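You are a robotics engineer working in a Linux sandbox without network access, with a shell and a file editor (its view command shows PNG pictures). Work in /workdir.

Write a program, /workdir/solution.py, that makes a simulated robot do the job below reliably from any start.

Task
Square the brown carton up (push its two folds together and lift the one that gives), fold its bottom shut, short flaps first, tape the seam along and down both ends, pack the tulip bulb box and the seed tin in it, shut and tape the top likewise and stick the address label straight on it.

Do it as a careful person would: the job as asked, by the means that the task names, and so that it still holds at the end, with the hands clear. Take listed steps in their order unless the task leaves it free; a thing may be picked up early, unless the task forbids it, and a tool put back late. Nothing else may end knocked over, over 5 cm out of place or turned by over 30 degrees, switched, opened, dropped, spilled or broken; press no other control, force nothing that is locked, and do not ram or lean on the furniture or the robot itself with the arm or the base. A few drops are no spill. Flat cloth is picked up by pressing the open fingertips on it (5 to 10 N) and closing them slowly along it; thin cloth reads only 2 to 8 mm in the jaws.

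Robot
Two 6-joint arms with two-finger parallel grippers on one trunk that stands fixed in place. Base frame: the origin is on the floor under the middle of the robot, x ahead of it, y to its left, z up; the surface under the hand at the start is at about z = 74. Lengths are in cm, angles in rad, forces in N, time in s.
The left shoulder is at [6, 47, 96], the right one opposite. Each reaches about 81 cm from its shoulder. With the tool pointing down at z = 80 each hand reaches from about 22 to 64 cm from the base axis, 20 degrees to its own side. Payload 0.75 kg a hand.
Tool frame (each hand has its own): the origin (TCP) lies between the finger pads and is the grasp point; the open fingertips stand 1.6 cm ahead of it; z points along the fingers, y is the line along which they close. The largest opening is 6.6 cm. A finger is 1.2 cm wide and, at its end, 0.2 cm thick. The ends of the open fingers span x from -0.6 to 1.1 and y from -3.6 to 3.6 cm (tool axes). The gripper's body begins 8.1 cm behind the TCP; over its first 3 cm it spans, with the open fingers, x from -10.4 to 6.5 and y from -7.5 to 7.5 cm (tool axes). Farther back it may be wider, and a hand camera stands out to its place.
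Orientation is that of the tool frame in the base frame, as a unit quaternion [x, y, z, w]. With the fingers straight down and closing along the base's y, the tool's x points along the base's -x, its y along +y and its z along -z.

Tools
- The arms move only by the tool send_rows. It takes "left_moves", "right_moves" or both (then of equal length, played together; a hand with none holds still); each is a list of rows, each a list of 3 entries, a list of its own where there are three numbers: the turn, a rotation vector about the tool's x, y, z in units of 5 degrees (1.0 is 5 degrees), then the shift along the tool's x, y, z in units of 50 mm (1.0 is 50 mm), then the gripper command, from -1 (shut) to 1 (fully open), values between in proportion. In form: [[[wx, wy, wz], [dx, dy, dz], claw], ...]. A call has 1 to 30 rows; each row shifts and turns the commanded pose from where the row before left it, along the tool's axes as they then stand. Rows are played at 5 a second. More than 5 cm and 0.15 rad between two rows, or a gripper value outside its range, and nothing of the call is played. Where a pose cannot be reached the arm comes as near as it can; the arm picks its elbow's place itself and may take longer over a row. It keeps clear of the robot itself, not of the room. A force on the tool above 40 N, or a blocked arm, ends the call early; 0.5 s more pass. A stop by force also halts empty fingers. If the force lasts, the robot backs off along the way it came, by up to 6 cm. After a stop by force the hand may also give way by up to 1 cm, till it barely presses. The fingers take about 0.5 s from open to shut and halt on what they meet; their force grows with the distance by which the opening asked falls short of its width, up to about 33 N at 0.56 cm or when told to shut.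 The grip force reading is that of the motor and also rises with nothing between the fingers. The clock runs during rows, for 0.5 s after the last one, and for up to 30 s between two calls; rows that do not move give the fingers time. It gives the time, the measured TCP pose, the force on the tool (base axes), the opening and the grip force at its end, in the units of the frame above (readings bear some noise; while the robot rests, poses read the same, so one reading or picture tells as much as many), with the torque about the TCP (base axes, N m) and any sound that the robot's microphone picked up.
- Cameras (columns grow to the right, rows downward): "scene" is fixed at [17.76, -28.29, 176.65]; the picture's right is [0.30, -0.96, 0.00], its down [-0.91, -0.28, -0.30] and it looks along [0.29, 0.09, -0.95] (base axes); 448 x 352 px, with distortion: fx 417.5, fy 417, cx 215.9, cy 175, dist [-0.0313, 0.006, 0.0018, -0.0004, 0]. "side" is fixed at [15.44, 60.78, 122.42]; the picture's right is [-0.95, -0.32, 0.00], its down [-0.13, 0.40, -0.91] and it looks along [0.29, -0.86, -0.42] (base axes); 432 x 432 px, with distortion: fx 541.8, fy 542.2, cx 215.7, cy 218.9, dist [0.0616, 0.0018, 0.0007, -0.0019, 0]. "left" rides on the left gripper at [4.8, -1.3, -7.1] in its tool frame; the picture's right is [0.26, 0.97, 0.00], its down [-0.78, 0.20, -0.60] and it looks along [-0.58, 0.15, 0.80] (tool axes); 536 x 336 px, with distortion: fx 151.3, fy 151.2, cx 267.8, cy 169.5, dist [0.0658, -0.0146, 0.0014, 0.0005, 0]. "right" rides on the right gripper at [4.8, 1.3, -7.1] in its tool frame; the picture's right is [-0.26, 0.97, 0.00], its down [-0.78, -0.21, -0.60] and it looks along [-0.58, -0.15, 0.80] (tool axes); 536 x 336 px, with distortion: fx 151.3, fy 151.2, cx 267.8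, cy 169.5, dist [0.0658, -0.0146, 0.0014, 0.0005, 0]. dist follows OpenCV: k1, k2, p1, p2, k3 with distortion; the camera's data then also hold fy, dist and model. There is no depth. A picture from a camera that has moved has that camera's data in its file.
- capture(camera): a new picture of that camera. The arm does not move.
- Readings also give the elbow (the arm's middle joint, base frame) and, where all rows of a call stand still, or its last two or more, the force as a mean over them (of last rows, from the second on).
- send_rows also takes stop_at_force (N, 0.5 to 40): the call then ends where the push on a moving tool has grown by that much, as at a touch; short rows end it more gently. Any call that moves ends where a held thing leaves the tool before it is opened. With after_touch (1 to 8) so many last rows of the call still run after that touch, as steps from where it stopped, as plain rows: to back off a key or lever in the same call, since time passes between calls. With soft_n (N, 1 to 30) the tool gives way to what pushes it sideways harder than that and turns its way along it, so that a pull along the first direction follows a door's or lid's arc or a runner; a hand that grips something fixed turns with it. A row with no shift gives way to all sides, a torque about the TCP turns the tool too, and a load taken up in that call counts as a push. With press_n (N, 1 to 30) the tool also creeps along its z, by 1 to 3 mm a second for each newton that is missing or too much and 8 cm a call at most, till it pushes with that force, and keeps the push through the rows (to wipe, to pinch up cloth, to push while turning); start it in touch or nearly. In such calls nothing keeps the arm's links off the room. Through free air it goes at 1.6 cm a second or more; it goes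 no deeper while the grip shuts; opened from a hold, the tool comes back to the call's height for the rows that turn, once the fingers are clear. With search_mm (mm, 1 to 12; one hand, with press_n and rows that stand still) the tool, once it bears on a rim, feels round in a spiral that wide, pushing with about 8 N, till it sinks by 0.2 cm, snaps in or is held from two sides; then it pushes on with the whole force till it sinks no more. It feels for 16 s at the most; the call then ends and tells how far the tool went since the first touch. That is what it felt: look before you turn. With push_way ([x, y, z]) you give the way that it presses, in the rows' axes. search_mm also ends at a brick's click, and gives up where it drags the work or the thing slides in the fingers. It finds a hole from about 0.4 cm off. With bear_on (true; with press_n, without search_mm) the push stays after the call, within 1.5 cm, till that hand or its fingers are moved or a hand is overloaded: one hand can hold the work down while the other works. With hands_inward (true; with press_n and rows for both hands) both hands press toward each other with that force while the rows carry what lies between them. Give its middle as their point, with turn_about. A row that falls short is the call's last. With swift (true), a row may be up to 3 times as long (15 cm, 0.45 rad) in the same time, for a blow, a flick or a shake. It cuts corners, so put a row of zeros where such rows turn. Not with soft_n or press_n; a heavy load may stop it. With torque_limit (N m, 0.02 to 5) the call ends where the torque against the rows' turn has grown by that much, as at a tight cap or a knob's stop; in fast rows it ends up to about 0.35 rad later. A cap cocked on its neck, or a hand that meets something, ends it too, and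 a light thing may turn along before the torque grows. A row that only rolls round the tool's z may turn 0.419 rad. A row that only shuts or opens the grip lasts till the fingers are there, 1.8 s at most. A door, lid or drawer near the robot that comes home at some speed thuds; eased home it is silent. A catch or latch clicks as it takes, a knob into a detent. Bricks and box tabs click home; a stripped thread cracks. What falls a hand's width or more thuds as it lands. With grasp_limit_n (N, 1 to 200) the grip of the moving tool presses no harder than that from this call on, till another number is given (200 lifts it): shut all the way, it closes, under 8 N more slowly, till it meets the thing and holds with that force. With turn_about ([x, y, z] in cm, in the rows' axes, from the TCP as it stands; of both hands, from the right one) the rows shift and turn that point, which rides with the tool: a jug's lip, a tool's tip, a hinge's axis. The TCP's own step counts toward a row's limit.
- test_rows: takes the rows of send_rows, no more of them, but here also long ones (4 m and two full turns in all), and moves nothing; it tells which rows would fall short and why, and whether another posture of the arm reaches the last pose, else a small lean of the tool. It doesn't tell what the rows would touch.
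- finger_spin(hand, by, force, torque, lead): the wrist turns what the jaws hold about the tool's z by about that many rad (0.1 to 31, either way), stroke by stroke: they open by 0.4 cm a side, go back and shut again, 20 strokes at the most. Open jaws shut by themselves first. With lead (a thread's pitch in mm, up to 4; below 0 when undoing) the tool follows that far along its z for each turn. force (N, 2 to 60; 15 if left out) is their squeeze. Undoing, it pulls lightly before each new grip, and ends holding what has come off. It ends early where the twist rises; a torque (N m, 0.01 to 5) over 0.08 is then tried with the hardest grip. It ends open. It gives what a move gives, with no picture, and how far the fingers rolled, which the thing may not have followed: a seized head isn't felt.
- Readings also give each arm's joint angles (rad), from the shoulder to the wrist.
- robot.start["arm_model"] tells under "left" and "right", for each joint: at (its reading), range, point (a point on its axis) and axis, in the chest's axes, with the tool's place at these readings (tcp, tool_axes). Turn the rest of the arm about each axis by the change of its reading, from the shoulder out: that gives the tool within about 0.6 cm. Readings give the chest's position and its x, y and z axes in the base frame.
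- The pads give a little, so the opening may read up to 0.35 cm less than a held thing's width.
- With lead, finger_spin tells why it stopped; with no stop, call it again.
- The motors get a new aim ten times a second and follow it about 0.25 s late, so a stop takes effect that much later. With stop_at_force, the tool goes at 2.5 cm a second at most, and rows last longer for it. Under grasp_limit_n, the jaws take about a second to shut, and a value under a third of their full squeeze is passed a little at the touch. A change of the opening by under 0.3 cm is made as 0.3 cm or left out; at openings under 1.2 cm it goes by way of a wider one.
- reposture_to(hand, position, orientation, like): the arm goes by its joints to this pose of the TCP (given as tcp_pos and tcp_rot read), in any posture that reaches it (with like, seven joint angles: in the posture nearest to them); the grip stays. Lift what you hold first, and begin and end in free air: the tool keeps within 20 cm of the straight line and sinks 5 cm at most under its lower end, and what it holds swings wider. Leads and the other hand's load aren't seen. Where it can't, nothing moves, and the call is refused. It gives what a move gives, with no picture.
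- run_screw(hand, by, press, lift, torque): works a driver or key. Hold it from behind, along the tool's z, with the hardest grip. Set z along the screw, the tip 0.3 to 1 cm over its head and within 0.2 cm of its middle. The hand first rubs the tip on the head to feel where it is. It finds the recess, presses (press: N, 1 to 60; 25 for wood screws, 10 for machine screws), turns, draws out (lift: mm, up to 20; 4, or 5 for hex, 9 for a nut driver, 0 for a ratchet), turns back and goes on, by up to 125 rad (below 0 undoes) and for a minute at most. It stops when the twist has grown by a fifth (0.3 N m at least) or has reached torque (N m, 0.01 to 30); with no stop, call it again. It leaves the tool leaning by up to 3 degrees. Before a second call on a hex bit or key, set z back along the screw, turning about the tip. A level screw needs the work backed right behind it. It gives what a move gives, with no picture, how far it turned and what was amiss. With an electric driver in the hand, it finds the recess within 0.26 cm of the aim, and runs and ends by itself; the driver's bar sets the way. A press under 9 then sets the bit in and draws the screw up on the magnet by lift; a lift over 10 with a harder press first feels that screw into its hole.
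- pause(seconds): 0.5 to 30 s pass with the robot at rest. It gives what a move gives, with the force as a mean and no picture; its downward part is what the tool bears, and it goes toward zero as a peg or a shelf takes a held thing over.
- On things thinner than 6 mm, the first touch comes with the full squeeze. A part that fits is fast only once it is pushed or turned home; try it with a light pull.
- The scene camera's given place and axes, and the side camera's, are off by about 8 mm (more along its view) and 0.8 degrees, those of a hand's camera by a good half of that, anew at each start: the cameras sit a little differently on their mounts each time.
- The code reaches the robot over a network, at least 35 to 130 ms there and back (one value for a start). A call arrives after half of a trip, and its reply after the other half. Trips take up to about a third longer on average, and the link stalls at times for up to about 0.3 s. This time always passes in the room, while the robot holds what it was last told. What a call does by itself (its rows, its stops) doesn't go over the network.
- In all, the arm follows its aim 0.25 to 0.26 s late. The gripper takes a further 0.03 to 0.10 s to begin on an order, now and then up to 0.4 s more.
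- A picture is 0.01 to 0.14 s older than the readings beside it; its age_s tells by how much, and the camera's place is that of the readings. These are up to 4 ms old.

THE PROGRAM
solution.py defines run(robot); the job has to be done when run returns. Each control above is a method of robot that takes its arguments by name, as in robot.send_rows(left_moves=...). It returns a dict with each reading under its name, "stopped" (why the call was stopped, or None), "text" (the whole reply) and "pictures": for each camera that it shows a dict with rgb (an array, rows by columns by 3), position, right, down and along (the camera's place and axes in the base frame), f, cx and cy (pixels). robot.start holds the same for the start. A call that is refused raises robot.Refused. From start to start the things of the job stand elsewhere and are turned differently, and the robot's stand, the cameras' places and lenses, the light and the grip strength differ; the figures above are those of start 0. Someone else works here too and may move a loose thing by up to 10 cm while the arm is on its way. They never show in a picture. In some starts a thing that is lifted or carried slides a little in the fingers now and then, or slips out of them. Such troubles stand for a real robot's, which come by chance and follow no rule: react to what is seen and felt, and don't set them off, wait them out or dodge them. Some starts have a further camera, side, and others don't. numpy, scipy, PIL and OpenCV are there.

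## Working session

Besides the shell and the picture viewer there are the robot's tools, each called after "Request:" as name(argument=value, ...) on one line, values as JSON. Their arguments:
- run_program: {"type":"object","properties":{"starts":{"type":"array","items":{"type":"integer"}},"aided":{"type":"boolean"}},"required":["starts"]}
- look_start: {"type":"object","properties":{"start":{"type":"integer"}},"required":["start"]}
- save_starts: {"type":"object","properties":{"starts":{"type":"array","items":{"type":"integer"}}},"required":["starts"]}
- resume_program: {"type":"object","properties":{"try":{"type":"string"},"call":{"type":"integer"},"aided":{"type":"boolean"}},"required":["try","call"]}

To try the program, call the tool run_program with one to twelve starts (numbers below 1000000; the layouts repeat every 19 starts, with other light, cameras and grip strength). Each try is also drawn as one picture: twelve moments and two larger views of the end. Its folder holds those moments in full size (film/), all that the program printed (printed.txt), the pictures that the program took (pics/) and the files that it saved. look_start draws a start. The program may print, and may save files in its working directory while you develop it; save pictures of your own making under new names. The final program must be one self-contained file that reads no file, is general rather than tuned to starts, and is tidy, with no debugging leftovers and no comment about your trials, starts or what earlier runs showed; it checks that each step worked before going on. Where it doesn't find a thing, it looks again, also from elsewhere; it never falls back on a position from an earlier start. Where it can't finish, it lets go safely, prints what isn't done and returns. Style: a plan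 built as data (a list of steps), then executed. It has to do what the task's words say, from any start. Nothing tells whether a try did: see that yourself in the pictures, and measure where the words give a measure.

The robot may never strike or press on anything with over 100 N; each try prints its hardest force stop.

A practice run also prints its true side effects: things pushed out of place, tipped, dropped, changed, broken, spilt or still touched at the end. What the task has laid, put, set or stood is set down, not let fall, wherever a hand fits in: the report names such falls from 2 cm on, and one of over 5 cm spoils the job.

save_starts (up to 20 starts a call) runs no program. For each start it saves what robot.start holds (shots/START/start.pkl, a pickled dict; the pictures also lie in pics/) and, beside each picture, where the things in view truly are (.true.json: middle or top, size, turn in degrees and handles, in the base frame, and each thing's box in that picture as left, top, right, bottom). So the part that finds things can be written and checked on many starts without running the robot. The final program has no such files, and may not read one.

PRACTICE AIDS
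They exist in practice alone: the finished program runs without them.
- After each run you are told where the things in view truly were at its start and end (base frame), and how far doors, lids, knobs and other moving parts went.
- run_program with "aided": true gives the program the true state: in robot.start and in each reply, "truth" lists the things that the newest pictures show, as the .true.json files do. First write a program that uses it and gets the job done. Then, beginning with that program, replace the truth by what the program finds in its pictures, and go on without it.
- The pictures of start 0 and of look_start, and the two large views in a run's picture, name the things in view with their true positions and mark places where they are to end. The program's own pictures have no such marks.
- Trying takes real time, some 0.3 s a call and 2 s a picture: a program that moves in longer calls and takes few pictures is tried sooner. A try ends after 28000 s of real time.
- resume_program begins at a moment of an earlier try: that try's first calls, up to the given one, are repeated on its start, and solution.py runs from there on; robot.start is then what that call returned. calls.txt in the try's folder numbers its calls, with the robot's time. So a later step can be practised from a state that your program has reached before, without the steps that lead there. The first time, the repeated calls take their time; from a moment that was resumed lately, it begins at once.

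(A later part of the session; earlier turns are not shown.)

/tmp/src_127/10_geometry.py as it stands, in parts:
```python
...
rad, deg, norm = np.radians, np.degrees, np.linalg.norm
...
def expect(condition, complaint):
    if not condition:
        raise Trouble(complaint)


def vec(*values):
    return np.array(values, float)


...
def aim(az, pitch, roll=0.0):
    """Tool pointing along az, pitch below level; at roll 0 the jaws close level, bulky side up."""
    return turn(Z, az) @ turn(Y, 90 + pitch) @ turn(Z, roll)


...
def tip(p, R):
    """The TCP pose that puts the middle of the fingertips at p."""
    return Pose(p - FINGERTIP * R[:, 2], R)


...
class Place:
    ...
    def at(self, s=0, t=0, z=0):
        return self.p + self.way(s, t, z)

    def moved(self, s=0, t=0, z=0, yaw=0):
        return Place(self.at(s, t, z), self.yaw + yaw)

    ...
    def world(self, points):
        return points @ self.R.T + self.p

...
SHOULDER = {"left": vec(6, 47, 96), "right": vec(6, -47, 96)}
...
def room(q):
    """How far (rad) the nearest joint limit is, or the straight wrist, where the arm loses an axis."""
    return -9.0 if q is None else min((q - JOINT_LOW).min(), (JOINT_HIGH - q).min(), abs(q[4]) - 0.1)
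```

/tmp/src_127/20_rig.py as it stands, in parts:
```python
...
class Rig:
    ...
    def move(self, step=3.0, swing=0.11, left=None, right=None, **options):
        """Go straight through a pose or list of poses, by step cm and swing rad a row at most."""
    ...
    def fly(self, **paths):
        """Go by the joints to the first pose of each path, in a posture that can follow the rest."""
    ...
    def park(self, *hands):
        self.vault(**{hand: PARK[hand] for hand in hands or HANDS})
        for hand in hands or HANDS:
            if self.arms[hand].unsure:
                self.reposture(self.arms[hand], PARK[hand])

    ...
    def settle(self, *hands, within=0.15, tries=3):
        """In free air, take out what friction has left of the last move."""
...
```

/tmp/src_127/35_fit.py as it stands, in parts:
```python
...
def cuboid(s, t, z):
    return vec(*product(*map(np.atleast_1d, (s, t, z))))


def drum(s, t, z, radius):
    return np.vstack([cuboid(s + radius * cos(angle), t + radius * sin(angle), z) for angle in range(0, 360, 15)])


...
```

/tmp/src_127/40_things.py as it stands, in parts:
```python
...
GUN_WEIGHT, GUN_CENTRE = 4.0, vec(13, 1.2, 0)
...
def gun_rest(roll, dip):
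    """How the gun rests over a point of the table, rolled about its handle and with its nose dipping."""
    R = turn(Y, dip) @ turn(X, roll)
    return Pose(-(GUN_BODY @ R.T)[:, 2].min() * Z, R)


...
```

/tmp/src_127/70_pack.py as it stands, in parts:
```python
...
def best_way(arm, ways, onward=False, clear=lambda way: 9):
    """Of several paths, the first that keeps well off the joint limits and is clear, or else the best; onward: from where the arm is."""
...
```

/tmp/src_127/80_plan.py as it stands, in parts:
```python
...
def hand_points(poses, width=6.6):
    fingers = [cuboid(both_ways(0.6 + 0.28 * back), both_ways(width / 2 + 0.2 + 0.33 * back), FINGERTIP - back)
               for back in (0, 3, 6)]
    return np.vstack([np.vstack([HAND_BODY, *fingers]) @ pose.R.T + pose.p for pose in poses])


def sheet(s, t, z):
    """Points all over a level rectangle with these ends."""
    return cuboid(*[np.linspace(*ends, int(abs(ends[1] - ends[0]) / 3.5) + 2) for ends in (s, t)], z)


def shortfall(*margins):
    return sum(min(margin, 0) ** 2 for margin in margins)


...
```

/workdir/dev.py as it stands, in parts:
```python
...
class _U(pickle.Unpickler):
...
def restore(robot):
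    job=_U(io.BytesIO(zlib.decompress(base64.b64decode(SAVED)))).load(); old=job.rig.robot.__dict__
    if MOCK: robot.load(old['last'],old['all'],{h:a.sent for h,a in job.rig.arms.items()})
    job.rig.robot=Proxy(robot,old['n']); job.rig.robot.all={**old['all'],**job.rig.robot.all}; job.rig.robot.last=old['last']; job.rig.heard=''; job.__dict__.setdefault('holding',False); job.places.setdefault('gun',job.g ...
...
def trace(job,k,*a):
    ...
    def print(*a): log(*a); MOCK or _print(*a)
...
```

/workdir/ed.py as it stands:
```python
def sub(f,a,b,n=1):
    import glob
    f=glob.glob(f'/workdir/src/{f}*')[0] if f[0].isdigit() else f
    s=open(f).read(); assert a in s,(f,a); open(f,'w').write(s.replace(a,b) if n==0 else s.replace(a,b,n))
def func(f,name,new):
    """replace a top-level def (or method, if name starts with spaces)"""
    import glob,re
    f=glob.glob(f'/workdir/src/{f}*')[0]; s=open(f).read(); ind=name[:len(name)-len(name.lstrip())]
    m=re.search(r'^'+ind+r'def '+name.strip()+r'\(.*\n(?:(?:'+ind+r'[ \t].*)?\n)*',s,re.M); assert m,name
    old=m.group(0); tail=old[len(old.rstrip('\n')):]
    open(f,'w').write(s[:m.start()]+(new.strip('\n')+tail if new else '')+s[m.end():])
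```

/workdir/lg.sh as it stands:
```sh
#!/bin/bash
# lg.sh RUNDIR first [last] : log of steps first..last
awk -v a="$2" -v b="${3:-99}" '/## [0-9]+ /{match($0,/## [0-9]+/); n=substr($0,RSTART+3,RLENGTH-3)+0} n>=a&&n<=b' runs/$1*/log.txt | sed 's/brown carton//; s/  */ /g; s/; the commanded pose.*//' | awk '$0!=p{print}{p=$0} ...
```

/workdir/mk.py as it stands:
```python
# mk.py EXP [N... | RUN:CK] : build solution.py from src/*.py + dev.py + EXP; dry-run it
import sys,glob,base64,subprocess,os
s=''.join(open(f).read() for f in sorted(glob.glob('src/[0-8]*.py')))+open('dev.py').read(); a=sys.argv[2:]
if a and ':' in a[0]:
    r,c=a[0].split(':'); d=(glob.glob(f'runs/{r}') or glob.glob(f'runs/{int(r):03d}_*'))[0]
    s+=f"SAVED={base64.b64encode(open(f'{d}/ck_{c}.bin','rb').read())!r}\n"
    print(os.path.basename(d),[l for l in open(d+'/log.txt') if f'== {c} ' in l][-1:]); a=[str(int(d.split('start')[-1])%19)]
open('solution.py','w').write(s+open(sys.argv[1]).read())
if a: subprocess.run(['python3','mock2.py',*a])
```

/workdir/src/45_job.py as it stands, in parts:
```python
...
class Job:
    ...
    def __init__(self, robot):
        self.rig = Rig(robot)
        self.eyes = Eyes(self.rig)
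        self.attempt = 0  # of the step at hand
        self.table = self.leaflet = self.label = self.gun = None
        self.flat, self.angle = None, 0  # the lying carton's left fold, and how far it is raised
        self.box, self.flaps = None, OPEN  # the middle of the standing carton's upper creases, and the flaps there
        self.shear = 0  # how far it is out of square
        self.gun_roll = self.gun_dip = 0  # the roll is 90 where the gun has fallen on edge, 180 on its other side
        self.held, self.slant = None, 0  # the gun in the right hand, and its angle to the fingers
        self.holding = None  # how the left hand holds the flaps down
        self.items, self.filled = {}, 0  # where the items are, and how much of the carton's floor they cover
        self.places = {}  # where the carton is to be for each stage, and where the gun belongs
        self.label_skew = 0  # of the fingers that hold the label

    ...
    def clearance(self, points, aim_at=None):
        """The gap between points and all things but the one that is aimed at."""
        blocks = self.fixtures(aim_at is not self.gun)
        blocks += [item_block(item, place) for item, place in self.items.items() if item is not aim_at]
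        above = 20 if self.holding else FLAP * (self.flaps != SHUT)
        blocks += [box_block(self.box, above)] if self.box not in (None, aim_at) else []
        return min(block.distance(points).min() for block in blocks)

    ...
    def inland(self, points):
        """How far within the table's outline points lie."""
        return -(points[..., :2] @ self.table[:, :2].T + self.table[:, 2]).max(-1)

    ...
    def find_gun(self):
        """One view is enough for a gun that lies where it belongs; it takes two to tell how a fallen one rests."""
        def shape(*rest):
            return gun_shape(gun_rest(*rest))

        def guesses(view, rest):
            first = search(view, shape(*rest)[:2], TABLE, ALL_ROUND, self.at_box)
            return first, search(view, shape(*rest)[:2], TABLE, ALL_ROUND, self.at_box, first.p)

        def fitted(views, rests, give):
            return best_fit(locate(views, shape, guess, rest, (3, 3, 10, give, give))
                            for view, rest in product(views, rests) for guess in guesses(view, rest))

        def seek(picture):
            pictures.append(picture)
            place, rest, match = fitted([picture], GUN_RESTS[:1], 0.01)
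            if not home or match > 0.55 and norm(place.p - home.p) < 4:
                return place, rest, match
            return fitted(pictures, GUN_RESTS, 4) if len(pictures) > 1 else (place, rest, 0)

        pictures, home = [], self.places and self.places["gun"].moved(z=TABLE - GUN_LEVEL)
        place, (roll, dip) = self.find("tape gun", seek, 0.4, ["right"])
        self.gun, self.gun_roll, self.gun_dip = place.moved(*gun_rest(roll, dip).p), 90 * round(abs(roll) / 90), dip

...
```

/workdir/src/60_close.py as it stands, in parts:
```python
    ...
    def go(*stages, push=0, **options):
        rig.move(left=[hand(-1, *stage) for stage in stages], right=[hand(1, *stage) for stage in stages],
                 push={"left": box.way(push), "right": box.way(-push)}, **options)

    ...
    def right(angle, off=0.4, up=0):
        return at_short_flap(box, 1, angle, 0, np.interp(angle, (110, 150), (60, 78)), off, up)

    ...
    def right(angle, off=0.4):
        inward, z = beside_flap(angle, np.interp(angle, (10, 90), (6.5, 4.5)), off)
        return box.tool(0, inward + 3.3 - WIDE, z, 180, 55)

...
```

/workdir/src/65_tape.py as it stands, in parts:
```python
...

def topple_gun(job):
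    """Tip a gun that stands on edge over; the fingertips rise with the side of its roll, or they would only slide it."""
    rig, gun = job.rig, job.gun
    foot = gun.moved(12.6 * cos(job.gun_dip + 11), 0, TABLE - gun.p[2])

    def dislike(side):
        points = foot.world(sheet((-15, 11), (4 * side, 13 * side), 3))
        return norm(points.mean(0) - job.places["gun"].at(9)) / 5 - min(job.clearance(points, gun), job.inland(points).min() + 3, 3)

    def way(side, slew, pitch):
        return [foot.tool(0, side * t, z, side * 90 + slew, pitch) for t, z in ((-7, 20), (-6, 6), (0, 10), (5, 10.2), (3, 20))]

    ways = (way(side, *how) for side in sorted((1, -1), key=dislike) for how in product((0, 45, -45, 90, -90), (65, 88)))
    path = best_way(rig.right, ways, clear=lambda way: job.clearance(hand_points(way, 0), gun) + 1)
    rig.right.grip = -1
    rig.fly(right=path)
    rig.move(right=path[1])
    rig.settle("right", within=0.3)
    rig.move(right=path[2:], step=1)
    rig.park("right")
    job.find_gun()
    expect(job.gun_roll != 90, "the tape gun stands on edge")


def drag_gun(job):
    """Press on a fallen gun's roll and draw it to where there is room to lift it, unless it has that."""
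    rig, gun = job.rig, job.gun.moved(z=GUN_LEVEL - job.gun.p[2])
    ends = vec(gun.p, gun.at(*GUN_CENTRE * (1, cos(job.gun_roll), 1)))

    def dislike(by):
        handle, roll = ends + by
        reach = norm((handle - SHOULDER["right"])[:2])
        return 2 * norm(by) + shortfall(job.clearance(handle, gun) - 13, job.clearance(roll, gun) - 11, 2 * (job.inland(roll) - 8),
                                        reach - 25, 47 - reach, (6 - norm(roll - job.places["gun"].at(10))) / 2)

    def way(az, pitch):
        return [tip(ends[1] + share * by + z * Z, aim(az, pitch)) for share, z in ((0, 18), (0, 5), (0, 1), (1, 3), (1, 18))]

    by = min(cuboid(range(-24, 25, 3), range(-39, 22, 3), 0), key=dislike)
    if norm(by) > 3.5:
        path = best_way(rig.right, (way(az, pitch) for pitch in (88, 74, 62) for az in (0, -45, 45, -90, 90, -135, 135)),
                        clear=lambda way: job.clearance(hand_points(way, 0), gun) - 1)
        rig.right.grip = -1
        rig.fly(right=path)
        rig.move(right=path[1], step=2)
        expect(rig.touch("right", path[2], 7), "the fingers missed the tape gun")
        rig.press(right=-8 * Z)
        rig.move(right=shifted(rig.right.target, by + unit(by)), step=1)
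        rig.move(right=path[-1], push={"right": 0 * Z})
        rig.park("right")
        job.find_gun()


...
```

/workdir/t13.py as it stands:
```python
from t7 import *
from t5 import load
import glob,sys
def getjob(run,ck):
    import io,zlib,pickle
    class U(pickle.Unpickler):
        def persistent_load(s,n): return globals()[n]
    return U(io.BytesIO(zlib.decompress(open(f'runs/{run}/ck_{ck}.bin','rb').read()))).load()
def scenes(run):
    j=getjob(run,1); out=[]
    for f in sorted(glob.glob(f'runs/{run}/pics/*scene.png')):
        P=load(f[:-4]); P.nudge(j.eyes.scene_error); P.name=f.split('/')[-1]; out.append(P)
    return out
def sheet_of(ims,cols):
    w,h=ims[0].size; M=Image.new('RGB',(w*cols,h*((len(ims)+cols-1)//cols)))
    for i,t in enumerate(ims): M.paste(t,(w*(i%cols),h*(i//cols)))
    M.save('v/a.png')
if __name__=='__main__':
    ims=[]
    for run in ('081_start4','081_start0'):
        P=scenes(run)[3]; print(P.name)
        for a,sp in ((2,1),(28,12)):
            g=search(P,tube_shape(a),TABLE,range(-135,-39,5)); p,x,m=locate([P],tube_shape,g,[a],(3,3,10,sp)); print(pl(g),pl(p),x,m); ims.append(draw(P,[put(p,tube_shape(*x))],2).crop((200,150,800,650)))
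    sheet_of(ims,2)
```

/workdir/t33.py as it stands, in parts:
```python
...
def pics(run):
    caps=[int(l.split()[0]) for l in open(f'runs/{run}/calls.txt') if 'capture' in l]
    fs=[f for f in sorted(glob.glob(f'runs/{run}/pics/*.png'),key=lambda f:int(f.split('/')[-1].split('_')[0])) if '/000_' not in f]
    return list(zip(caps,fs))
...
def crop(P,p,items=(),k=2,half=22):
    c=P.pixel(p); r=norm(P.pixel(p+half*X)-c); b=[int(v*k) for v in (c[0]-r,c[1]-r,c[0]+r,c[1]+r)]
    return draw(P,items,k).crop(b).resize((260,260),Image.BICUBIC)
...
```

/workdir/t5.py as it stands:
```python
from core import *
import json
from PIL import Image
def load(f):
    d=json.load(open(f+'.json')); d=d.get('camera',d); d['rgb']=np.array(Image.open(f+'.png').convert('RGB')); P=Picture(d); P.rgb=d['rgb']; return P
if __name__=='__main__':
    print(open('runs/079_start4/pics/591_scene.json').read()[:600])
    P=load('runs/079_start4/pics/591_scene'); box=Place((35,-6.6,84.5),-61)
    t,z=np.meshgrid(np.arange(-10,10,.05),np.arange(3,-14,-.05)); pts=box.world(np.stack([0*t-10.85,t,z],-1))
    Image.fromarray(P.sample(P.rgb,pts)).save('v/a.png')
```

```bash
cd /workdir && cat src/70_pack.py | sed -n 1,200p; grep -n "def room" -A14 src/10_geometry.py; grep -n "STAND\b\|^MOUNT\|def hand_points" -A1 src/*.py | grep -v "^--" | head -20
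```

```text
# ---------------------------------------------------------------- turning over

def at_ends(axis, angle, off=0, steeper=0, lead=-10):
    """Both hands at the end walls, on the axis that the carton has been turned about by angle; the left one is ahead by lead."""
    return {hand: tip(axis.at(side * (LONG + CARD / 2 + off)),
                      turn(axis.way(1), roll) @ aim(axis.yaw + 90 + 90 * side, pitch * cos(roll), 180))
            for hand, side, pitch, roll in (("left", -1, 15 + steeper, angle + lead), ("right", 1, 20 + steeper / 2, angle))}


def turn_over(job):
    """Squeeze the end walls between the open fingertips, level with the centre of mass, and roll both hands."""
    rig, goal = job.rig, job.places["packing"]
    start, end = job.box.moved(z=-HIGH - 1.3), goal.moved(z=-HIGH + 1.3)
    high = [Place((*place.p[:2], 98), place.yaw) for place in (start, end)]
    turning = [(high[0].toward(high[1], angle / 180), angle, 0, 0) for angle in range(0, 181, 20)]
    stages = [(start.moved(z=14), 0, 4, 0), (start, 0, 2, 0), (start, 0, 0, 0), *turning,
              *[(end.moved(z=z), 180, off, steeper) for z, off, steeper in ((6, 0, 0), (1.5, 0, 0), (0, 0, 0), (0, 2, 10), (18, 5, 10))]]

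    def hands(way):
        return {hand: [at_ends(axis, way * angle, *more, 15 * way)[hand] for axis, angle, *more in stages] for hand in HANDS}

    def merit(paths):
        job.trace("az", [rig.arms[hand].posture(paths[hand])[0] for hand in HANDS], job.clearance(hand_points(paths["left"]), job.box), job.clearance(hand_points(paths["right"]), job.box))
        return min(*[rig.arms[hand].posture(paths[hand])[0] for hand in HANDS], 0.07 * job.clearance(hand_points(paths["left"]), job.box))

    def go(first, last, squeeze=17, lift=0.5, **options):
        axis = stages[first][0]
        rig.move(**{hand: paths[hand][first:last] for hand in HANDS}, **options,
                 push={"left": axis.way(squeeze, 0, lift), "right": axis.way(-squeeze, 0, lift)})
        expect(norm(tip_of(rig.left.pose) - tip_of(rig.right.pose)) > 2 * LONG - 2, "the carton slid out of the hands")

    paths = max(map(hands, (1, -1)), key=merit)
    rig.left.grip = rig.right.grip = 1
    rig.fly(**paths)
    go(1, 2, 0, 0)
    rig.settle(*HANDS)
    go(2, 3, 0, 0, step=0.6)
    rig.press(rows=4, left=start.way(17), right=start.way(-17))
    go(3, 4, step=2)
    job.trace("box")
    go(4, 7)
    go(7, 10)
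    go(10, -4, step=2)
    job.trace("box")
    go(-4, -3, step=0.6)
    go(-3, -2, lift=0, step=0.4, hold=1)
    rig.press(rows=3, left=0 * Z, right=0 * Z)
    go(-2, None, 0, 0, step=2)
    rig.park()
    job.box = goal


def tow_carton(job, goal):
    """Take the carton along by its near flap; till its bottom is taped, a squeeze would fold it up."""
    rig, start = job.rig, job.box
    up = 4.5 if start.p[2] == ON_FLAPS else 2.8  # hanging free, it springs square
    stages = (0, 10), (0, 2), (0, up), (0.5, up), (1, up), (1, 1.9), (1, 10)
    path = best_way(rig.right, ([start.toward(goal, share).tool(0, -WIDE, z, 90, pitch, roll) for share, z in stages]
                                for pitch, roll in product((88, 75), (-90, 90))))
    rig.right.grip = 0.4
    rig.fly(right=path)
    rig.settle("right")
    rig.move(right=path[1], step=1.5)
    rig.jaws(rows=6, limit=200, right=-1)
    rig.move(right=path[2:-1], step=1, swing=0.05, hold=1)
    job.trace("box")
    rig.jaws(right=0)
    rig.move(right=path[-1])
    rig.park()
    job.box = goal


def squeezing(*stages):
    """The ways of both hands through places of the carton, each with a height and a gap to the end walls."""
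    return {hand: [at_ends(place.moved(z=1.3 - HIGH + up), 180, off, 18 * (place.p[2] < ON_FLAPS))[hand] for place, up, off in stages]
            for hand in HANDS}


def shifting_ways(start, goal):
    return squeezing((start, 12, 3), (start, 0, 0), (goal, 0, 0), (goal, 12, 3))


def shift_carton(job, goal):
    """Squeeze the end walls and take the carton to a place, just clear of the table."""
    rig, start = job.rig, job.box
    weight = 1 + sum(item.weight for item, place in job.items.items() if place.p[2] > TABLE)
    rig.left.grip = rig.right.grip = 1
    rig.fly(**shifting_ways(start, goal))
    rig.move(**squeezing((start, 0, 2)))
    rig.settle(*HANDS, within=0.25)
    rig.move(step=0.8, **squeezing((start, 0, 0)))
    rig.press(rows=3, left=start.way(13), right=start.way(-13))
    for share, up in ((0, 1), (0.5, 1), (1, 1), (1, -0.1)):
        place = start.toward(goal, share)
        rig.move(step=1.2 if up > 0 else 0.4, hold=1, **squeezing((place, up, 0)),
                 push={"left": place.way(13, 0, up * weight / 2), "right": place.way(-13, 0, up * weight / 2)})
    job.trace("box")
    rig.press(left=0 * Z, right=0 * Z)
    rig.move(**squeezing((goal, 0, 3), (goal, 12, 4)))
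    rig.park()
    job.box = goal


# ---------------------------------------------------------------- carrying the tulip box and the tin

def best_way(arm, ways, onward=False, clear=lambda way: 9):
    """Of several paths, the first that keeps well off the joint limits and is clear, or else the best; onward: from where the arm is."""
    rated = []
    for way in ways:
        leeway = arm.leeway(arm.goal, [arm.target, *way]) if onward else arm.posture(way)[0]
        rated.append((min(leeway, 0.12 * (clear(way) - 1)), way))
        if rated[-1][0] > 0.12:
            break
    return max(rated, key=lambda r: r[0])[1]


def over_item(item, place, up=0, tilt=0, lean=0):
    """The TCP pose at the top of an item that tilts toward the shoulder; the fingers also lean along the item."""
    R = turn(np.cross(heading(azimuth(place.p - SHOULDER["left"])), Z), tilt)
    return Pose(place.at(z=up) + (item.height - 0.02 * lean) * R[:, 2], R @ aim(place.yaw, 90 - lean))


def grasps(item, place):
    """The item's place, turned to each way in which the fingers can take it."""
    outward = azimuth(place.p - SHOULDER["left"])
    if item.oblong:
        return sorted((place, place.moved(yaw=180)), key=lambda turned: abs(wrap(turned.yaw - outward)))
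    return [Place(place.p, outward + by) for by in (0, 45, -45, 90, -90, 135, -135)]


def carry(job, item, ways):
    """Take an item by its top along the best of ways(place): over it, at it, ..., just over its goal, at its goal."""
    rig, place = job.rig, job.items[item]
    path = best_way(rig.left, ways(place), clear=lambda way: job.clearance(hand_points(way[:2] + way[-1:] * (not job.box)), item))
    job.trace("az", job.clearance(hand_points(path[:2]), item))
    rig.left.grip = 1
    rig.fly(left=path)
    rig.move(left=shifted(path[1], 4 * Z))
    rig.settle("left")
    job.confirm_item(item)
    rig.move(left=path[1], step=1)
    rig.jaws(rows=6, limit=15, left=-1)
    job.trace("item", item)
    if abs(rig.left.width - item.width) > 0.8:
        raise Trouble(f"the fingers missed the {item.name}")
    rig.move(left=path[2:-3], step=2.5, push={"left": item.weight * Z})
    rig.settle("left", within=0.25)
    rig.move(left=path[-3], step=1.5)
    for by in ((0, 0), (0.7, 0), (0.3, 0.8), (0.3, -0.8), (-0.7, 0)):  # a little aside where it comes to bear too high
        above, down = (shifted(pose, job.places["packing"].way(*by)) for pose in path[-2:])
        rig.move(left=above, step=1.5)
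        rig.settle("left", within=0.25)
        rig.move(left=down, step=0.7, hold=1)
        job.trace("item", item)
        if rig.left.pose.p[2] < down.p[2] + 1:
            break
    rig.left.push, rig.left.trim = 0 * Z, np.zeros(6)
    rig.jaws(left=grip_for(item.width + 0.9))
    rig.move(left=path[:-5:-1][1:], step=2)
    rig.park()


def move_item(job, item, goal):
    """Stand an item elsewhere on the table."""
    def ways(place):
        for lean, start, turned in product((0, 12, 22, 32, 42), grasps(item, place), (0, 180)):
            if lean == 0 or abs(wrap(start.yaw - azimuth(place.p - SHOULDER["left"]))) < 90:
                end = Place(goal.p, start.yaw + wrap(goal.yaw - start.yaw, 180) * item.oblong + turned)
                yield [over_item(item, at, up, lean=lean) for at, up in (
                    (start, 8), (start, -0.2), (start, 9.5), (start.toward(end, 0.5), 10),
                    (end, 9.5), (end, 6), (end, 1.5), (end, -0.2))]

    carry(job, item, ways)
    job.items[item] = goal


def pack(job, item):
    """Stand an item in the carton, with the hand turned so that its rail passes between the flaps."""
    box, floor = job.box, -2 * HIGH + 1.5 * CARD
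    spot, turned, tilt, lean = item.stowage

    def ways(place):
        for start, yaw in product(grasps(item, place), (turned, -turned)):
            t = 8.6 * sin(lean) * sin(yaw)
            inside = [over_item(item, box.moved(s, t, floor, yaw), *stage, lean) for s, *stage in (
                (-3.5, 19.5, 12 + lean / 2), (min(spot - 0.7, -2), 9, 7), (spot, 3.2, tilt), (spot, 0, tilt))]
            yield [over_item(item, start, *stage, lean) for stage in ((8, 0), (-0.2, 0), (8, 2), (19.5, 12))] + inside

    carry(job, item, ways)
    job.items[item] = box.moved(spot, 0, floor, turned)
217:def room(q):
218-    """How far (rad) the nearest joint limit is, or the straight wrist, where the arm loses an axis."""
219-    return -9.0 if q is None else min((q - JOINT_LOW).min(), (JOINT_HIGH - q).min(), abs(q[4]) - 0.1)
src/40_things.py:115:STAND = Block(ORIGIN, (-40, STAND_FRONT), (-90, 90), (0, STAND_TOP))
src/40_things.py:116:MOUNT = Block(Place(SHOULDER["right"], 0), (-12, 12), (-12, 12), (-22, 0))
src/45_job.py:56:        return [STAND, MOUNT, *self.leaflet, *feeder_blocks(self.label), *(gun_blocks(self.gun) if with_gun else ())]
src/45_job.py-57-
src/80_plan.py:11:def hand_points(poses, width=6.6):
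src/80_plan.py-12-    fingers = [cuboid(both_ways(0.6 + 0.28 * back), both_ways(width / 2 + 0.2 + 0.33 * back), FINGERTIP - back)
src/80_plan.py:135:            2 * (STAND.distance(room).min() - 0.7), 20 * (job.rig.left.posture(way + to_carton(job.box, az)[:2])[0] - 0.1))))
src/80_plan.py-136-    return grips
```

```bash
cd /workdir && W=330 ./lg.sh 129_start169 11 11 | grep "out of reach" | head -4; W=330 ./lg.sh 129_start165 11 11 | grep -B1 "Trouble" | head -10
```

```text
 [ 395 ["right hand out of reach, approached as far as the arm can: row 6 (row 6: the arm would meet the robot's body; short by 2.8 cm and 0.0 rad)"] ]
 [ 396 ["right hand out of reach, approached as far as the arm can: row 1 (row 1: the arm would meet the robot's body; short by 3.9 cm and 0.017 rad)"] ]
 [ 397 ["right hand out of reach, approached as far as the arm can: row 1 (row 1: the arm would meet the robot's body; short by 4.0 cm and 0.017 rad)"] ]
 [ 398 ["right hand out of reach, approached as far as the arm can: row 1 (row 1: the arm would meet the robot's body; short by 4.0 cm and 0.017 rad)"] ]
DROP 11 [ 34. -61. 99.] -> [21.1, -56.8, 83.9] -2.0 90 [72.5, 89.2]
Trouble with 'take the tape gun': dropped
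--
DROP 11 [ 29. -64. 107.] -> [21.2, -60.5, 83.8] -29.0 19 [72.5, 88.9]
Trouble with 'take the tape gun': dropped
--
 see tape gun (22.5,-43.7,-97) [ 2.2 -0. ] m=0.84 #377
Trouble with 'take the tape gun': the fingers missed the tape gun
--
 see tape gun (22.5,-43.8,-97) [ 3.2 -0.6] m=0.83 #390
```

```bash
cd /workdir && cat t73.py | head -50; cat t56.py; W=230 ./lg.sh 129_start169 11 11 | grep -B8 -m1 "out of reach" | cut -c1-200
```

```text
from t13 import *
import t13,sys,types
G=drag_gun.__globals__
rng=np.random.default_rng(1); bad=0;n=0;dr=0
J=[getjob(r,13) for r in [d[5:] for d in sorted(glob.glob('runs/122_*'))[:12]]]
class R:
    def __init__(s,r): s.right=r.right; s.path=None
    def fly(s,right): s.path=right
    def __getattr__(s,k): return lambda *a,**k:True
while n<120:
    j=J[n%len(J)]; c=vec(rng.normal(38,8),rng.normal(-43,11),GUN_LEVEL); g=Place(c,rng.uniform(-180,180)).moved(-12)
    pts=g.world(cuboid((-6,0,6,12,18,24),0,0)); j.gun=g; j.gun_roll=int(rng.choice([0,180])); j.holding=across_seam
    if j.clearance(pts,g)<1.2 or j.clearance(c[None],g)<5 or j.inland(c)<3: continue
    n+=1; rig=j.rig; j.rig=R(rig); j.find_gun=lambda:0; drag_gun(j); p=j.rig.path; j.rig=rig; s=''; g0=g
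    if p:
        dr+=1; j.gun=g=Place(g.p+p[-1].p-p[0].p,g.yaw); l=rig.right.posture(p)[0]; cl=j.clearance(hand_points(p,0),g)
        if l<0 or cl<1: s+=f' DRAG leeway {l:.2f} clear {cl:.1f}'
    w=lifting_way(j,52); l=j.rig.right.posture(w)[0]; cl=j.clearance(hand_points(w[:3]),g); st=min(stretch('right',p) for p in w)
    no=j.clearance(vec(*[pose.p + far * (cos(j.gun_roll) * cos(52) * np.cross(pose.R[:, 1], Z) - sin(52) * Z) for pose, far in product(w[4:-3], (14, NOSE))]),g)
    if l<0 or cl<1 or no<1: s+=f' LIFT leeway {l:.2f} clear {cl:.1f} nose {no:.1f} wrist {st:.0f}'
    if s: bad+=1; print(g0.p[:2].round(),g.p[:2].round(),round(g.yaw),j.gun_roll,j.places['gun'].p[:2].round(),s)
print(bad,dr,n)
# t56.py RUN step hand slice: joints and orientation error
import numpy as np,glob,cv2,sys,re
exec(open('src/10_geometry.py').read())
np.set_printoptions(suppress=True,precision=2,linewidth=200)
D=np.load(f'runs/{sys.argv[1]}/data.npy'); D=D[(D[:,0]==int(sys.argv[2]))&np.isin(D[:,2],['lr'.index(c) for c in sys.argv[3]])]
for r in eval('D['+sys.argv[4]+']'):
    h=HANDS[int(r[2])]; P,Q=forward(h,r[3:9]),forward(h,r[15:21])
    print(int(r[1]),h[0],tip_of(Q).round(1),r[15:21],'e',(tip_of(P)-tip_of(Q)).round(1),deg(rotvec(P.R@Q.R.T)).round(),'F',-r[21:24].round())
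Trouble with 'take the tape gun': dropped
## 11 take the tape gun
 see standing carton (37.4,-12.3,-59) [ 1. 90. 90. 90. 90. -0. 0.] m=0.80 #372 | backB=90 frontB=90 leftB=90 leftW=89 rightB=90 c=[ 37.2 -12.5 86.6] yaw=-58 ez=0.00 a=[ 0. 0. -1.] wall [ 0. -7.9 -5.2]
 see tape gun (22.1,-35.1,-75) [-0. -0.] m=0.00 #372
 see tape gun (22.1,-35.0,-74) [0.2 1.1] m=0.86 #376
 [ 380 ["stopped in row 11 (right hand): the force on the tool changed by as much as was asked
 see tape gun (22.1,-35.1,-75) [-0. -0.] m=0.00 #388
 see tape gun (22.2,-35.1,-75) [-0.2 -1.6] m=0.86 #392
 [ 395 ["right hand out of reach, approached as far as the arm can: row 6 (row 6: the arm would meet the robot's body; short by 2.8 cm and 0.0 rad)"] ]
```

```bash
cd /workdir && python3 t56.py 129_start169 11 r ':' | awk '$1>=378 && $1<=386' | sed 's/  */ /g'; python3 t56.py 129_start165 11 r ':' | awk '$1>=379 && $1<=384' | sed 's/  */ /g'; grep -n "GUN_\|^NOSE\|^ROLLER\|^PINCH" src/40_things.py | head; grep -n "def gun_shape" -A12 src/40_things.py
```

```text
378 r [ 26.5 -47. 95. ] [-0.02 -0.49 2.35 0.02 1.24 0.03] e [ 0. 0.1 -0.2] [ 0. 0. -0.] F [1. 1. 1.]
379 r [ 26.5 -47.1 82. ] [-0.02 -0.18 2.62 0.02 0.67 0.03] e [ 0.2 -0. 0.2] [ 0. -0. -0.] F [-1. -0. -3.]
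382 r [ 26.6 -47.2 79.8] [-0.02 -0.08 2.64 0.03 0.56 0.02] e [0.1 0.1 0.1] [-0. -0. -0.] F [-2. 0. 2.]
383 r [ 48.6 -50.3 79.8] [-0.09 0.46 1.78 0.03 0.87 -0.05] e [-0.3 -0. -0.4] [-0. 1. 0.] F [ 3. -0. -0.]
384 r [ 47.6 -50.1 95. ] [-0.09 0.21 1.62 0.03 1.29 -0.04] e [-0.1 -0.3 0.7] [-0. -0. -0.] F [-1. -1. 2.]
385 r [ 46.4 -50. 105.9] [-0.09 -0.06 1.62 0.03 1.29 -0.04] e [-0.3 -0.1 1. ] [-0. -1. -0.] F [-2. -0. 0.]
386 r [ 18.2 -59.6 106. ] [-0.8 -0.76 2.15 0. 1.55 -0.8 ] e [-0.5 0.7 0.4] [-1. -1. -0.] F [-1. 2. -2.]
379 r [ 21.7 -56.3 95. ] [-0.51 -0.52 2.38 -0.02 1.32 1.79] e [-0.2 -0. 0. ] [-0. -0. -0.] F [ 0. 0. -2.]
380 r [ 21.6 -56.4 82. ] [-0.51 -0.2 2.65 -0.03 0.73 1.82] e [ 0.2 -0.1 0.1] [ 0. -0. 0.] F [-0. 1. -2.]
381 r [ 21.6 -56.5 78. ] [-0.51 -0.03 2.69 -0.05 0.52 1.84] e [ 0.1 -0.1 1.9] [ 0. -0. 0.] F [-1. -0. -1.]
382 r [ 21.7 -56.5 79.9] [-0.52 -0.11 2.67 -0.03 0.62 1.81] e [ 0.7 -0.2 2.4] [-0. -1. 0.] F [-1. 1. 4.]
383 r [ 21.8 -56.3 86.9] [-0.52 -0.36 2.56 -0.02 0.98 1.8 ] e [ 0.6 -0.3 2.6] [-0. -1. 0.] F [0. 0. 3.]
384 r [ 23.2 -57.1 100.9] [-0.52 -1.06 2.56 -0.02 0.98 1.8 ] e [-0.3 0.1 2.6] [-0. -1. 0.] F [-1. -0. 2.]
9:ROLLER, ROLLER_RADIUS = vec(23.45, -3.27, 0), 1.25  # in the gun's frame, from the handle's middle
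10:NOSE, GUN_LEVEL = 24.0, TABLE + 2.9
11:GUN_WEIGHT, GUN_CENTRE = 4.0, vec(13, 1.2, 0)
12:GUN_BODY = np.vstack([drum(12.4, 2.5, (-2.9, 2.7), 5.5), cuboid((-6, 0, 6), (-1.2, 1.2), (-1.7, 1.7)),
15:PINCH = 0.6  # how far ahead of the TCP a handle pivots
74:    return Pose(-(GUN_BODY @ R.T)[:, 2].min() * Z, R)
77:def gun_shape(pose=Pose(0 * Z, np.eye(3))):
78-    """The gun's handle and roll, and what else shows from above: the hub, the side plate or, on edge, the tape."""
79-    plate = vec((5, -1.4, -2.8), (24.1, -3.9, -2.8), (24.2, -3, -2.8), (16, 4.3, -2.8), (5, 4.3, -2.8))
80-    tape = np.vstack([cuboid(s, t, (-2.4, 2.4)) for s, t in ((14, -2), (24.3, -2.2), (24.5, -3.5))])
81-    side = round(pose.R[2, 2])
82-    parts = [("red", cuboid((-6, 5.5 + side / 2), (-1.2, 1.2), (-1.7, 1.7))), ("card", drum(12.4, 2.5, (-2.4, 2.4), 5.5)),
83-             {1: ("red", drum(12.4, 2.5, 2.5, 3.8)), 0: ("card", tape), -1: ("pale", plate)}[side]]
84-    return [(shade, corners @ pose.R.T + pose.p) for shade, corners in parts]
85-
86-
87-class Block:
88-    """A level box that stands for a thing in the way."""
89-
```

```bash
cd /workdir && cat > /tmp/p.py <<'E'
from ed import *
func('65','topple_gun','''def rub_gun(job, start, by):
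    """Press the shut fingertips on a point of the gun and take it along by friction."""
    rig = job.rig

    def way(az, pitch):
        return [tip(start + share * by + z * Z, aim(az, pitch)) for share, z in ((0, 14), (0, 0.8), (1, 0.8), (1, 14))]

    path = best_way(rig.right, (way(az, pitch) for pitch in (88, 74, 62) for az in (0, -45, 45, -90, 90, -135, 135)),
                    clear=lambda way: job.clearance(hand_points(way, 0), job.gun))
    rig.right.grip = -1
    rig.fly(right=path)
    rig.move(right=path[1], step=1.5)
    rig.settle("right")
    rig.right.unsure = True
    rig.move(right=[path[1]] * 8 + [path[2]], step=norm(by) / 20, press_n=7)
    rig.move(right=path[3])
    rig.park("right")
    job.find_gun()


def topple_gun(job):
    """Tip a gun that stands on edge over, by the top of its roll, to the side that has more room."""
    top = job.gun.moved(*job.gun_tilt @ ROLL + (np.sign(-job.gun_tilt[2, 0]), 0, ROLL_RADIUS))

    def dislike(side):
        points = top.world(sheet((-15, 11), (4 * side, 13 * side), -8))
        return norm(points.mean(0) - job.places["gun"].at(9)) / 5 - min(job.clearance(points, job.gun), job.inland(points).min() + 3, 3)

    side = min((1, -1), key=dislike)
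    rub_gun(job, top.at(0, 1.3 * side), top.way(0, 7 * side, -1.5))
    expect(job.gun_roll != 90, "the tape gun stands on edge")
''')
func('65','drag_gun','''def drag_gun(job):
    """Draw a fallen gun to where there is room to lift it, unless it has that."""
    gun = job.gun
    ends = vec(gun.p, gun.at(*job.gun_tilt @ GUN_CENTRE))

    def dislike(by):
        handle, roll = ends + by
        reach = norm((handle - SHOULDER["right"])[:2])
        return 2 * norm(by) + shortfall(job.clearance(handle, gun) - 13, job.clearance(roll, gun) - 11, 2 * (job.inland(roll) - 8),
                                        reach - 25, 47 - reach, (6 - norm(roll - job.places["gun"].at(10))) / 2)

    by = min(cuboid(range(-24, 25, 3), range(-39, 22, 3), 0), key=dislike)
    job.trace("az", by)
    if norm(by) > 3.5:
        rub_gun(job, ends[1] + 2.8 * Z, by)
''')
sub('45','''self.gun_roll = self.gun_dip = 0  # the roll is 90 where the gun has fallen on edge, 180 on its other side''','''self.gun_tilt, self.gun_roll = None, 0  # the roll is 90 where the gun has fallen on edge, 180 on its other side''')
sub('45','''        self.gun, self.gun_roll, self.gun_dip = place.moved(*gun_rest(roll, dip).p), 90 * round(abs(roll) / 90), dip''','''        lift, self.gun_tilt = gun_rest(roll, dip)
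        self.gun, self.gun_roll = place.moved(*lift), 90 * round(abs(roll) / 90)''')
sub('40','''GUN_BODY = np.vstack([drum(12.4, 2.5, (-2.9, 2.7), 5.5),''','''ROLL, ROLL_RADIUS = vec(12.4, 2.5, 0), 5.5
GUN_BODY = np.vstack([drum(*ROLL[:2], (-2.9, 2.7), ROLL_RADIUS),''')
sub('40','''("card", drum(12.4, 2.5, (-2.4, 2.4), 5.5))''','''("card", drum(*ROLL[:2], (-2.4, 2.4), ROLL_RADIUS))''')
sub('40','''drum(12.4, 2.5, 2.5, 3.8)''','''drum(*ROLL[:2], 2.5, 3.8)''')
E
PYTHONPATH=. python3 /tmp/p.py; grep -n "gun_dip" src/*.py mock*.py; sed -n 72,76p src/40_things.py
cat > e2.py <<'E'
TRACE={'box'}
def run(robot):
    job=restore(robot); job.rig.moves+=5
    go(robot,11,12,job)
E
python3 mk.py e2.py 129_start169:11 | tail -2; for s in 160 155 165; do W=100 ./lg.sh 129_start$s 11 11 | grep -A3 -B1 "^## 11" | grep "standing\|DROP" | head -5; done
```

```text
def gun_rest(roll, dip):
    """How the gun rests over a point of the table, rolled about its handle and with its nose dipping."""
    R = turn(Y, dip) @ turn(X, roll)
    return Pose(-(GUN_BODY @ R.T)[:, 2].min() * Z, R)

17 calls 7 rows 63 0s {}
129_start169 ['== 11 call 292 t 469\n']
 see standing carton (36.7,-11.4,-59) [ 1.4 90. 90. 90. 90. 0.1 0.3] m=0.78 #295 | backB=90 frontB=9
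THUD DROP 11 [ 38. -57. 108.] -> [28.1, -56.4, 76.9] -1.0 0 [74.0, 79.8]
 see standing carton (36.7,-11.5,-59) [ 1.4 90. 90. 90. 90. 0.1 0.3] m=0.76 #311 | backB=90 frontB=9
 see standing carton (36.7,-11.4,-59) [ 1.5 90. 90. 90. 90. 0.1 0.3] m=0.78 #329 | backB=90 frontB=9
 see standing carton (36.7,-11.5,-58) [ 1.6 90. 90. 90. 90. 0.1 0.2] m=0.80 #346 | backB=90 frontB=9
 see standing carton (38.0,-12.0,-60) [ 0.5 90. 90. 90. 90. -0. 0.2] m=0.75 #349 | backB=90 frontB=9
THUD DROP 11 [ 43. -53. 108.] -> [35.5, -55.7, 76.9] 17.0 0 [74.0, 79.8]
 see standing carton (38.0,-12.0,-59) [ 0.5 90. 90. 90. 90. -0. 0.2] m=0.72 #363 | backB=90 frontB=9
 see standing carton (38.1,-12.0,-59) [ 0.2 90. 90. 90. 90. -0.1 0.1] m=0.73 #399 | backB=88 frontB=
 see standing carton (38.0,-11.9,-59) [ 0.3 90. 90. 90. 90. -0. 0.1] m=0.79 #417 | backB=88 frontB=8
 see standing carton (30.8,-14.9,-71) [ 1.5 90. 90. 90. 90. 0.2 -0.1] m=0.79 #312 | backB=90 frontB=
DROP 11 [ 34. -61. 99.] -> [21.1, -56.8, 83.9] -2.0 90 [72.5, 89.2]
 see standing carton (30.8,-14.9,-71) [ 1.5 90. 90. 90. 90. 0.2 -0.1] m=0.81 #326 | backB=90 frontB=
 see standing carton (30.8,-14.9,-71) [ 1.6 90. 90. 90. 90. 0.2 -0. ] m=0.79 #373 | backB=90 frontB=
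 see standing carton (30.7,-14.9,-71) [ 1.6 90. 90. 90. 90. 0.2 -0. ] m=0.78 #386 | backB=90 frontB=
```

```bash
cd /workdir && python3 mk.py e2.py 129_start160:11 | tail -1
```

```text
129_start160 ['== 11 call 295 t 468\n']
```

Request:
resume_program(try="129_start160", call=311, aided=true)

```text
start 160: the program ran to its end; ended at 797 s after 128 calls; force stops 0; side effects: none; picture: runs/133_start160/film.png
truly, at the start (base frame, cm): brown carton middle [38.8, -20.0, 74.2], turned -81.0 degrees; tulip bulb box middle [27.4, 3.6, 77.5], turned -33.0 degrees; brown carton inside top [34.4, -20.7, 81.8], turned -81.0 degrees; seed tin middle [31.5, 17.3, 77.7], turned -39.0 degrees; address label middle [48.3, 6.1, 81.5], turned -85.0 degrees; label feeder middle [50.9, 6.3, 77.7], turned -85.0 degrees; brown carton back wall middle [41.1, -34.9, 75.1], turned to 178.0 degrees (shut 90.0, open 0.0); brown carton left wall middle [38.4, -17.1, 74.8], turned to 2.0 degrees (shut 90.0, open 0.0); brown carton back bottom flap middle [32.3, -36.2, 75.1], turned to 0.0 degrees (shut 90.0, open 0.0); brown carton right wall middle [41.5, -37.9, 74.4], turned to 2.0 degrees (shut 90.0, open 0.0); brown carton left bottom flap middle [30.0, -18.3, 74.8], turned to 0.0 degrees (shut 90.0, open 0.0); brown carton right bottom flap middle [33.1, -39.1, 74.4], turned to -0.0 degrees (shut 90.0, open 0.0); brown carton left top flap middle [46.8, -15.8, 74.8], turned to 0.0 degrees (shut 90.0, open 0.0); brown carton back top flap middle [49.9, -33.5, 75.1], turned to 0.0 degrees (shut 90.0, open 0.0); brown carton front bottom flap middle [30.1, -21.4, 74.2], turned to 0.0 degrees (shut 90.0, open 0.0); brown carton right top flap middle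 [49.9, -36.6, 74.4], turned to -0.0 degrees (shut 90.0, open 0.0)
truly, at the end (base frame, cm): brown carton middle [30.4, -12.7, 86.6], turned -65.0 degrees; tulip bulb box middle [46.1, 23.8, 77.5], turned -33.0 degrees; brown carton inside top [37.3, -9.6, 91.1], turned -65.0 degrees; seed tin middle [31.8, 30.1, 77.7], turned -39.0 degrees; address label middle [48.3, 6.1, 81.5], turned -85.0 degrees; red tape gun middle [28.2, -46.4, 78.5], turned 0.0 degrees
truly, parts that move: brown carton back wall turns from 90 (shut) to 0 (open) degrees: 178 at the start, 45 to 178 on the way, 91.3 at the end; brown carton left wall turns from 90 (shut) to 0 (open) degrees: 2 at the start, 2 to 135 on the way, 88.7 at the end; brown carton back bottom flap turns from 90 (shut) to 0 (open) degrees: 0 at the start, -11 to 90.3 on the way, 52.9 at the end; brown carton right wall turns from 90 (shut) to 0 (open) degrees: 2 at the start, 2 to 135 on the way, 88.7 at the end; brown carton left bottom flap turns from 90 (shut) to 0 (open) degrees: 0 at the start, 0 to 96.7 on the way, 88 at the end; brown carton right bottom flap turns from 90 (shut) to 0 (open) degrees: -0 at the start, -0 to 128.6 on the way, 88.1 at the end; brown carton left top flap turns from 90 (shut) to 0 (open) degrees: 0 at the start, 0 to 0 on the way, 0 at the end; brown carton back top flap turns from 90 (shut) to 0 (open) degrees: 0 at the start, 0 to 4.1 on the way, 0.4 at the end
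Trouble with 'take the tape gun': the tape gun stands on edge
Trouble with 'take the tape gun': the tape gun stands on edge
Trouble with 'take the tape gun': the tape gun stands on edge
Trouble with 'take the tape gun': the tape gun stands on edge
Trouble with 'take the tape gun': the tape gun stands on edge
Trouble with 'take the tape gun': the tape gun stands on edge
GAVE UP at 11
```

```bash
cd /workdir && W=260 ./lg.sh 133_start160 11 | grep -v "m=0.00\|see standing" | head -30; python3 t56.py 133_start160 11 r ':14' | sed 's/  */ /g' | tail -8
```

```text
## 11 take the tape gun
 see tape gun (18.3,-45.0,-10) [-89.2 -23.1] m=0.66 #300
 see tape gun (18.3,-44.9,-10) [-89.2 -23.4] m=0.64 #314
Trouble with 'take the tape gun': the tape gun stands on edge
## 11 take the tape gun
 see tape gun (18.3,-45.0,-10) [-89.3 -23.2] m=0.68 #320
 see tape gun (18.6,-44.9,-11) [-89.5 -23.4] m=0.67 #333
Trouble with 'take the tape gun': the tape gun stands on edge
## 11 take the tape gun
 see tape gun (18.5,-44.9,-11) [-89.4 -23.4] m=0.65 #339
 see tape gun (18.8,-45.0,-10) [-89.5 -23.6] m=0.67 #355
Trouble with 'take the tape gun': the tape gun stands on edge
## 11 take the tape gun
 see tape gun (18.7,-45.0,-10) [-89.4 -23.5] m=0.69 #361
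 see tape gun (18.7,-45.3,-5) [-89.6 -24. ] m=0.64 #374
Trouble with 'take the tape gun': the tape gun stands on edge
## 11 take the tape gun
 see tape gun (18.7,-45.3,-5) [-89.5 -23.7] m=0.65 #381
 see tape gun (18.8,-45.4,-3) [-89.6 -23.9] m=0.62 #394
Trouble with 'take the tape gun': the tape gun stands on edge
## 11 take the tape gun
 see tape gun (18.8,-45.4,-4) [-89.4 -23.4] m=0.66 #400
 see tape gun (18.9,-45.6,-2) [-89.5 -24.3] m=0.61 #416
Trouble with 'take the tape gun': the tape gun stands on edge
GAVE UP at 11
304 r [ 29.5 -45.6 86.4] [ 0.06 -0.22 2.46 -0. 0.87 0.06] e [-0. 0. 0.1] [ 0. -0. 0.] F [ 4. -1. -1.]
305 r [ 30.7 -38.8 84.9] [ 0.33 -0.1 2.39 -0.01 0.82 0.33] e [ 0.4 0.1 -5.6] [-0. -0. 0.] F [ 3. 2. -2.]
306 r [ 30.7 -38.7 98.1] [ 0.33 -0.32 2.12 -0.01 1.32 0.33] e [ 0.3 -0.1 -5.4] [ 0. -1. 1.] F [1. 0. 3.]
307 r [ 28.9 -39.3 105.8] [ 0.33 -0.63 2.12 -0.01 1.32 0.33] e [-0. -0. -4.6] [ 1. -1. 1.] F [-3. -0. -1.]
308 r [ 18.2 -59.6 106. ] [-0.8 -0.76 2.15 0. 1.55 -0.8 ] e [-0.1 0.5 -5.3] [-0. -1. 1.] F [-2. 3. -0.]
309 r [ 18.3 -59.6 105.9] [-0.8 -0.75 2.15 0. 1.55 -0.8 ] e [-0.3 0.4 -0.3] [-0. -0. 0.] F [ 0. -1. 2.]
311 r [ 25.8 -38. 108. ] [ 0.53 -0.59 2. -0.1 1.56 0.51] e [-0.3 0.1 0.1] [ 0. -0. 0.] F [2. 1. 3.]
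312 r [ 25.8 -38. 108. ] [ 0.53 -0.59 2. -0.1 1.56 0.51] e [-0.3 0.1 0.1] [ 0. -0. 0.] F [2. 1. 3.]
```

```bash
cd /workdir && cat t13.py | head -40; cat > t75.py <<'E'
from t33 import *
import sys
run=sys.argv[1]; F=pics(run); ims=[]
for n in map(int,sys.argv[2:]):
    c,f=[(c,f) for c,f in F if c>=n][0]; print(c,f); ims.append(Image.open(f))
W=Image.new('RGB',(sum(i.width for i in ims),352)); x=0
for i in ims: W.paste(i,(x,0)); x+=i.width
W.save('v/a.png')
E
python3 t75.py 133_start160 312 314
```

```text
from t7 import *
from t5 import load
import glob,sys
def getjob(run,ck):
    import io,zlib,pickle
    class U(pickle.Unpickler):
        def persistent_load(s,n): return globals()[n]
    return U(io.BytesIO(zlib.decompress(open(f'runs/{run}/ck_{ck}.bin','rb').read()))).load()
def scenes(run):
    j=getjob(run,1); out=[]
    for f in sorted(glob.glob(f'runs/{run}/pics/*scene.png')):
        P=load(f[:-4]); P.nudge(j.eyes.scene_error); P.name=f.split('/')[-1]; out.append(P)
    return out
def sheet_of(ims,cols):
    w,h=ims[0].size; M=Image.new('RGB',(w*cols,h*((len(ims)+cols-1)//cols)))
    for i,t in enumerate(ims): M.paste(t,(w*(i%cols),h*(i//cols)))
    M.save('v/a.png')
if __name__=='__main__':
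    ims=[]
    for run in ('081_start4','081_start0'):
        P=scenes(run)[3]; print(P.name)
        for a,sp in ((2,1),(28,12)):
            g=search(P,tube_shape(a),TABLE,range(-135,-39,5)); p,x,m=locate([P],tube_shape,g,[a],(3,3,10,sp)); print(pl(g),pl(p),x,m); ims.append(draw(P,[put(p,tube_shape(*x))],2).crop((200,150,800,650)))
    sheet_of(ims,2)Traceback (most recent call last):
  File "/workdir/t75.py", line 5, in <module>
    c,f=[(c,f) for c,f in F if c>=n][0]; print(c,f); ims.append(Image.open(f))
        ~~~~~~~~~~~~~~~~~~~~~~~~~~~~^^^
IndexError: list index out of range
```

View /workdir/v/a.png

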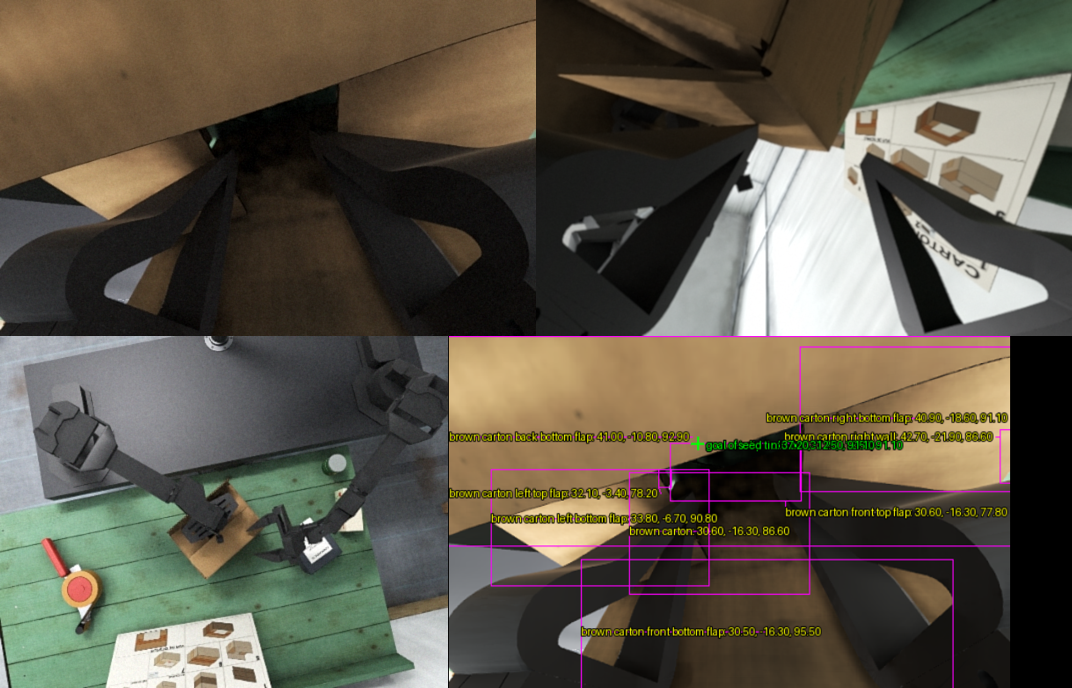

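```bash
cd /workdir && ls runs/133_start160/pics/*.png | tail -4; python3 - <<'E'
import glob
from PIL import Image
fs=sorted(glob.glob('runs/133_start160/pics/*.png'),key=lambda f:int(f.split('/')[-1].split('_')[0]))[-2:]
a,b=[Image.open(f) for f in fs]
W=Image.new('RGB',(1100,450)); W.paste(a.crop((50,130,200,280)).resize((450,450),Image.BICUBIC),(0,0)); W.paste(b.crop((250,40,412,152)).resize((650,450),Image.BICUBIC),(450,0)); W.save('v/a.png')
E
```

```text
runs/133_start160/pics/459_scene.png
runs/133_start160/pics/462_right.png
runs/133_start160/pics/475_scene.png
runs/133_start160/pics/478_right.png
```

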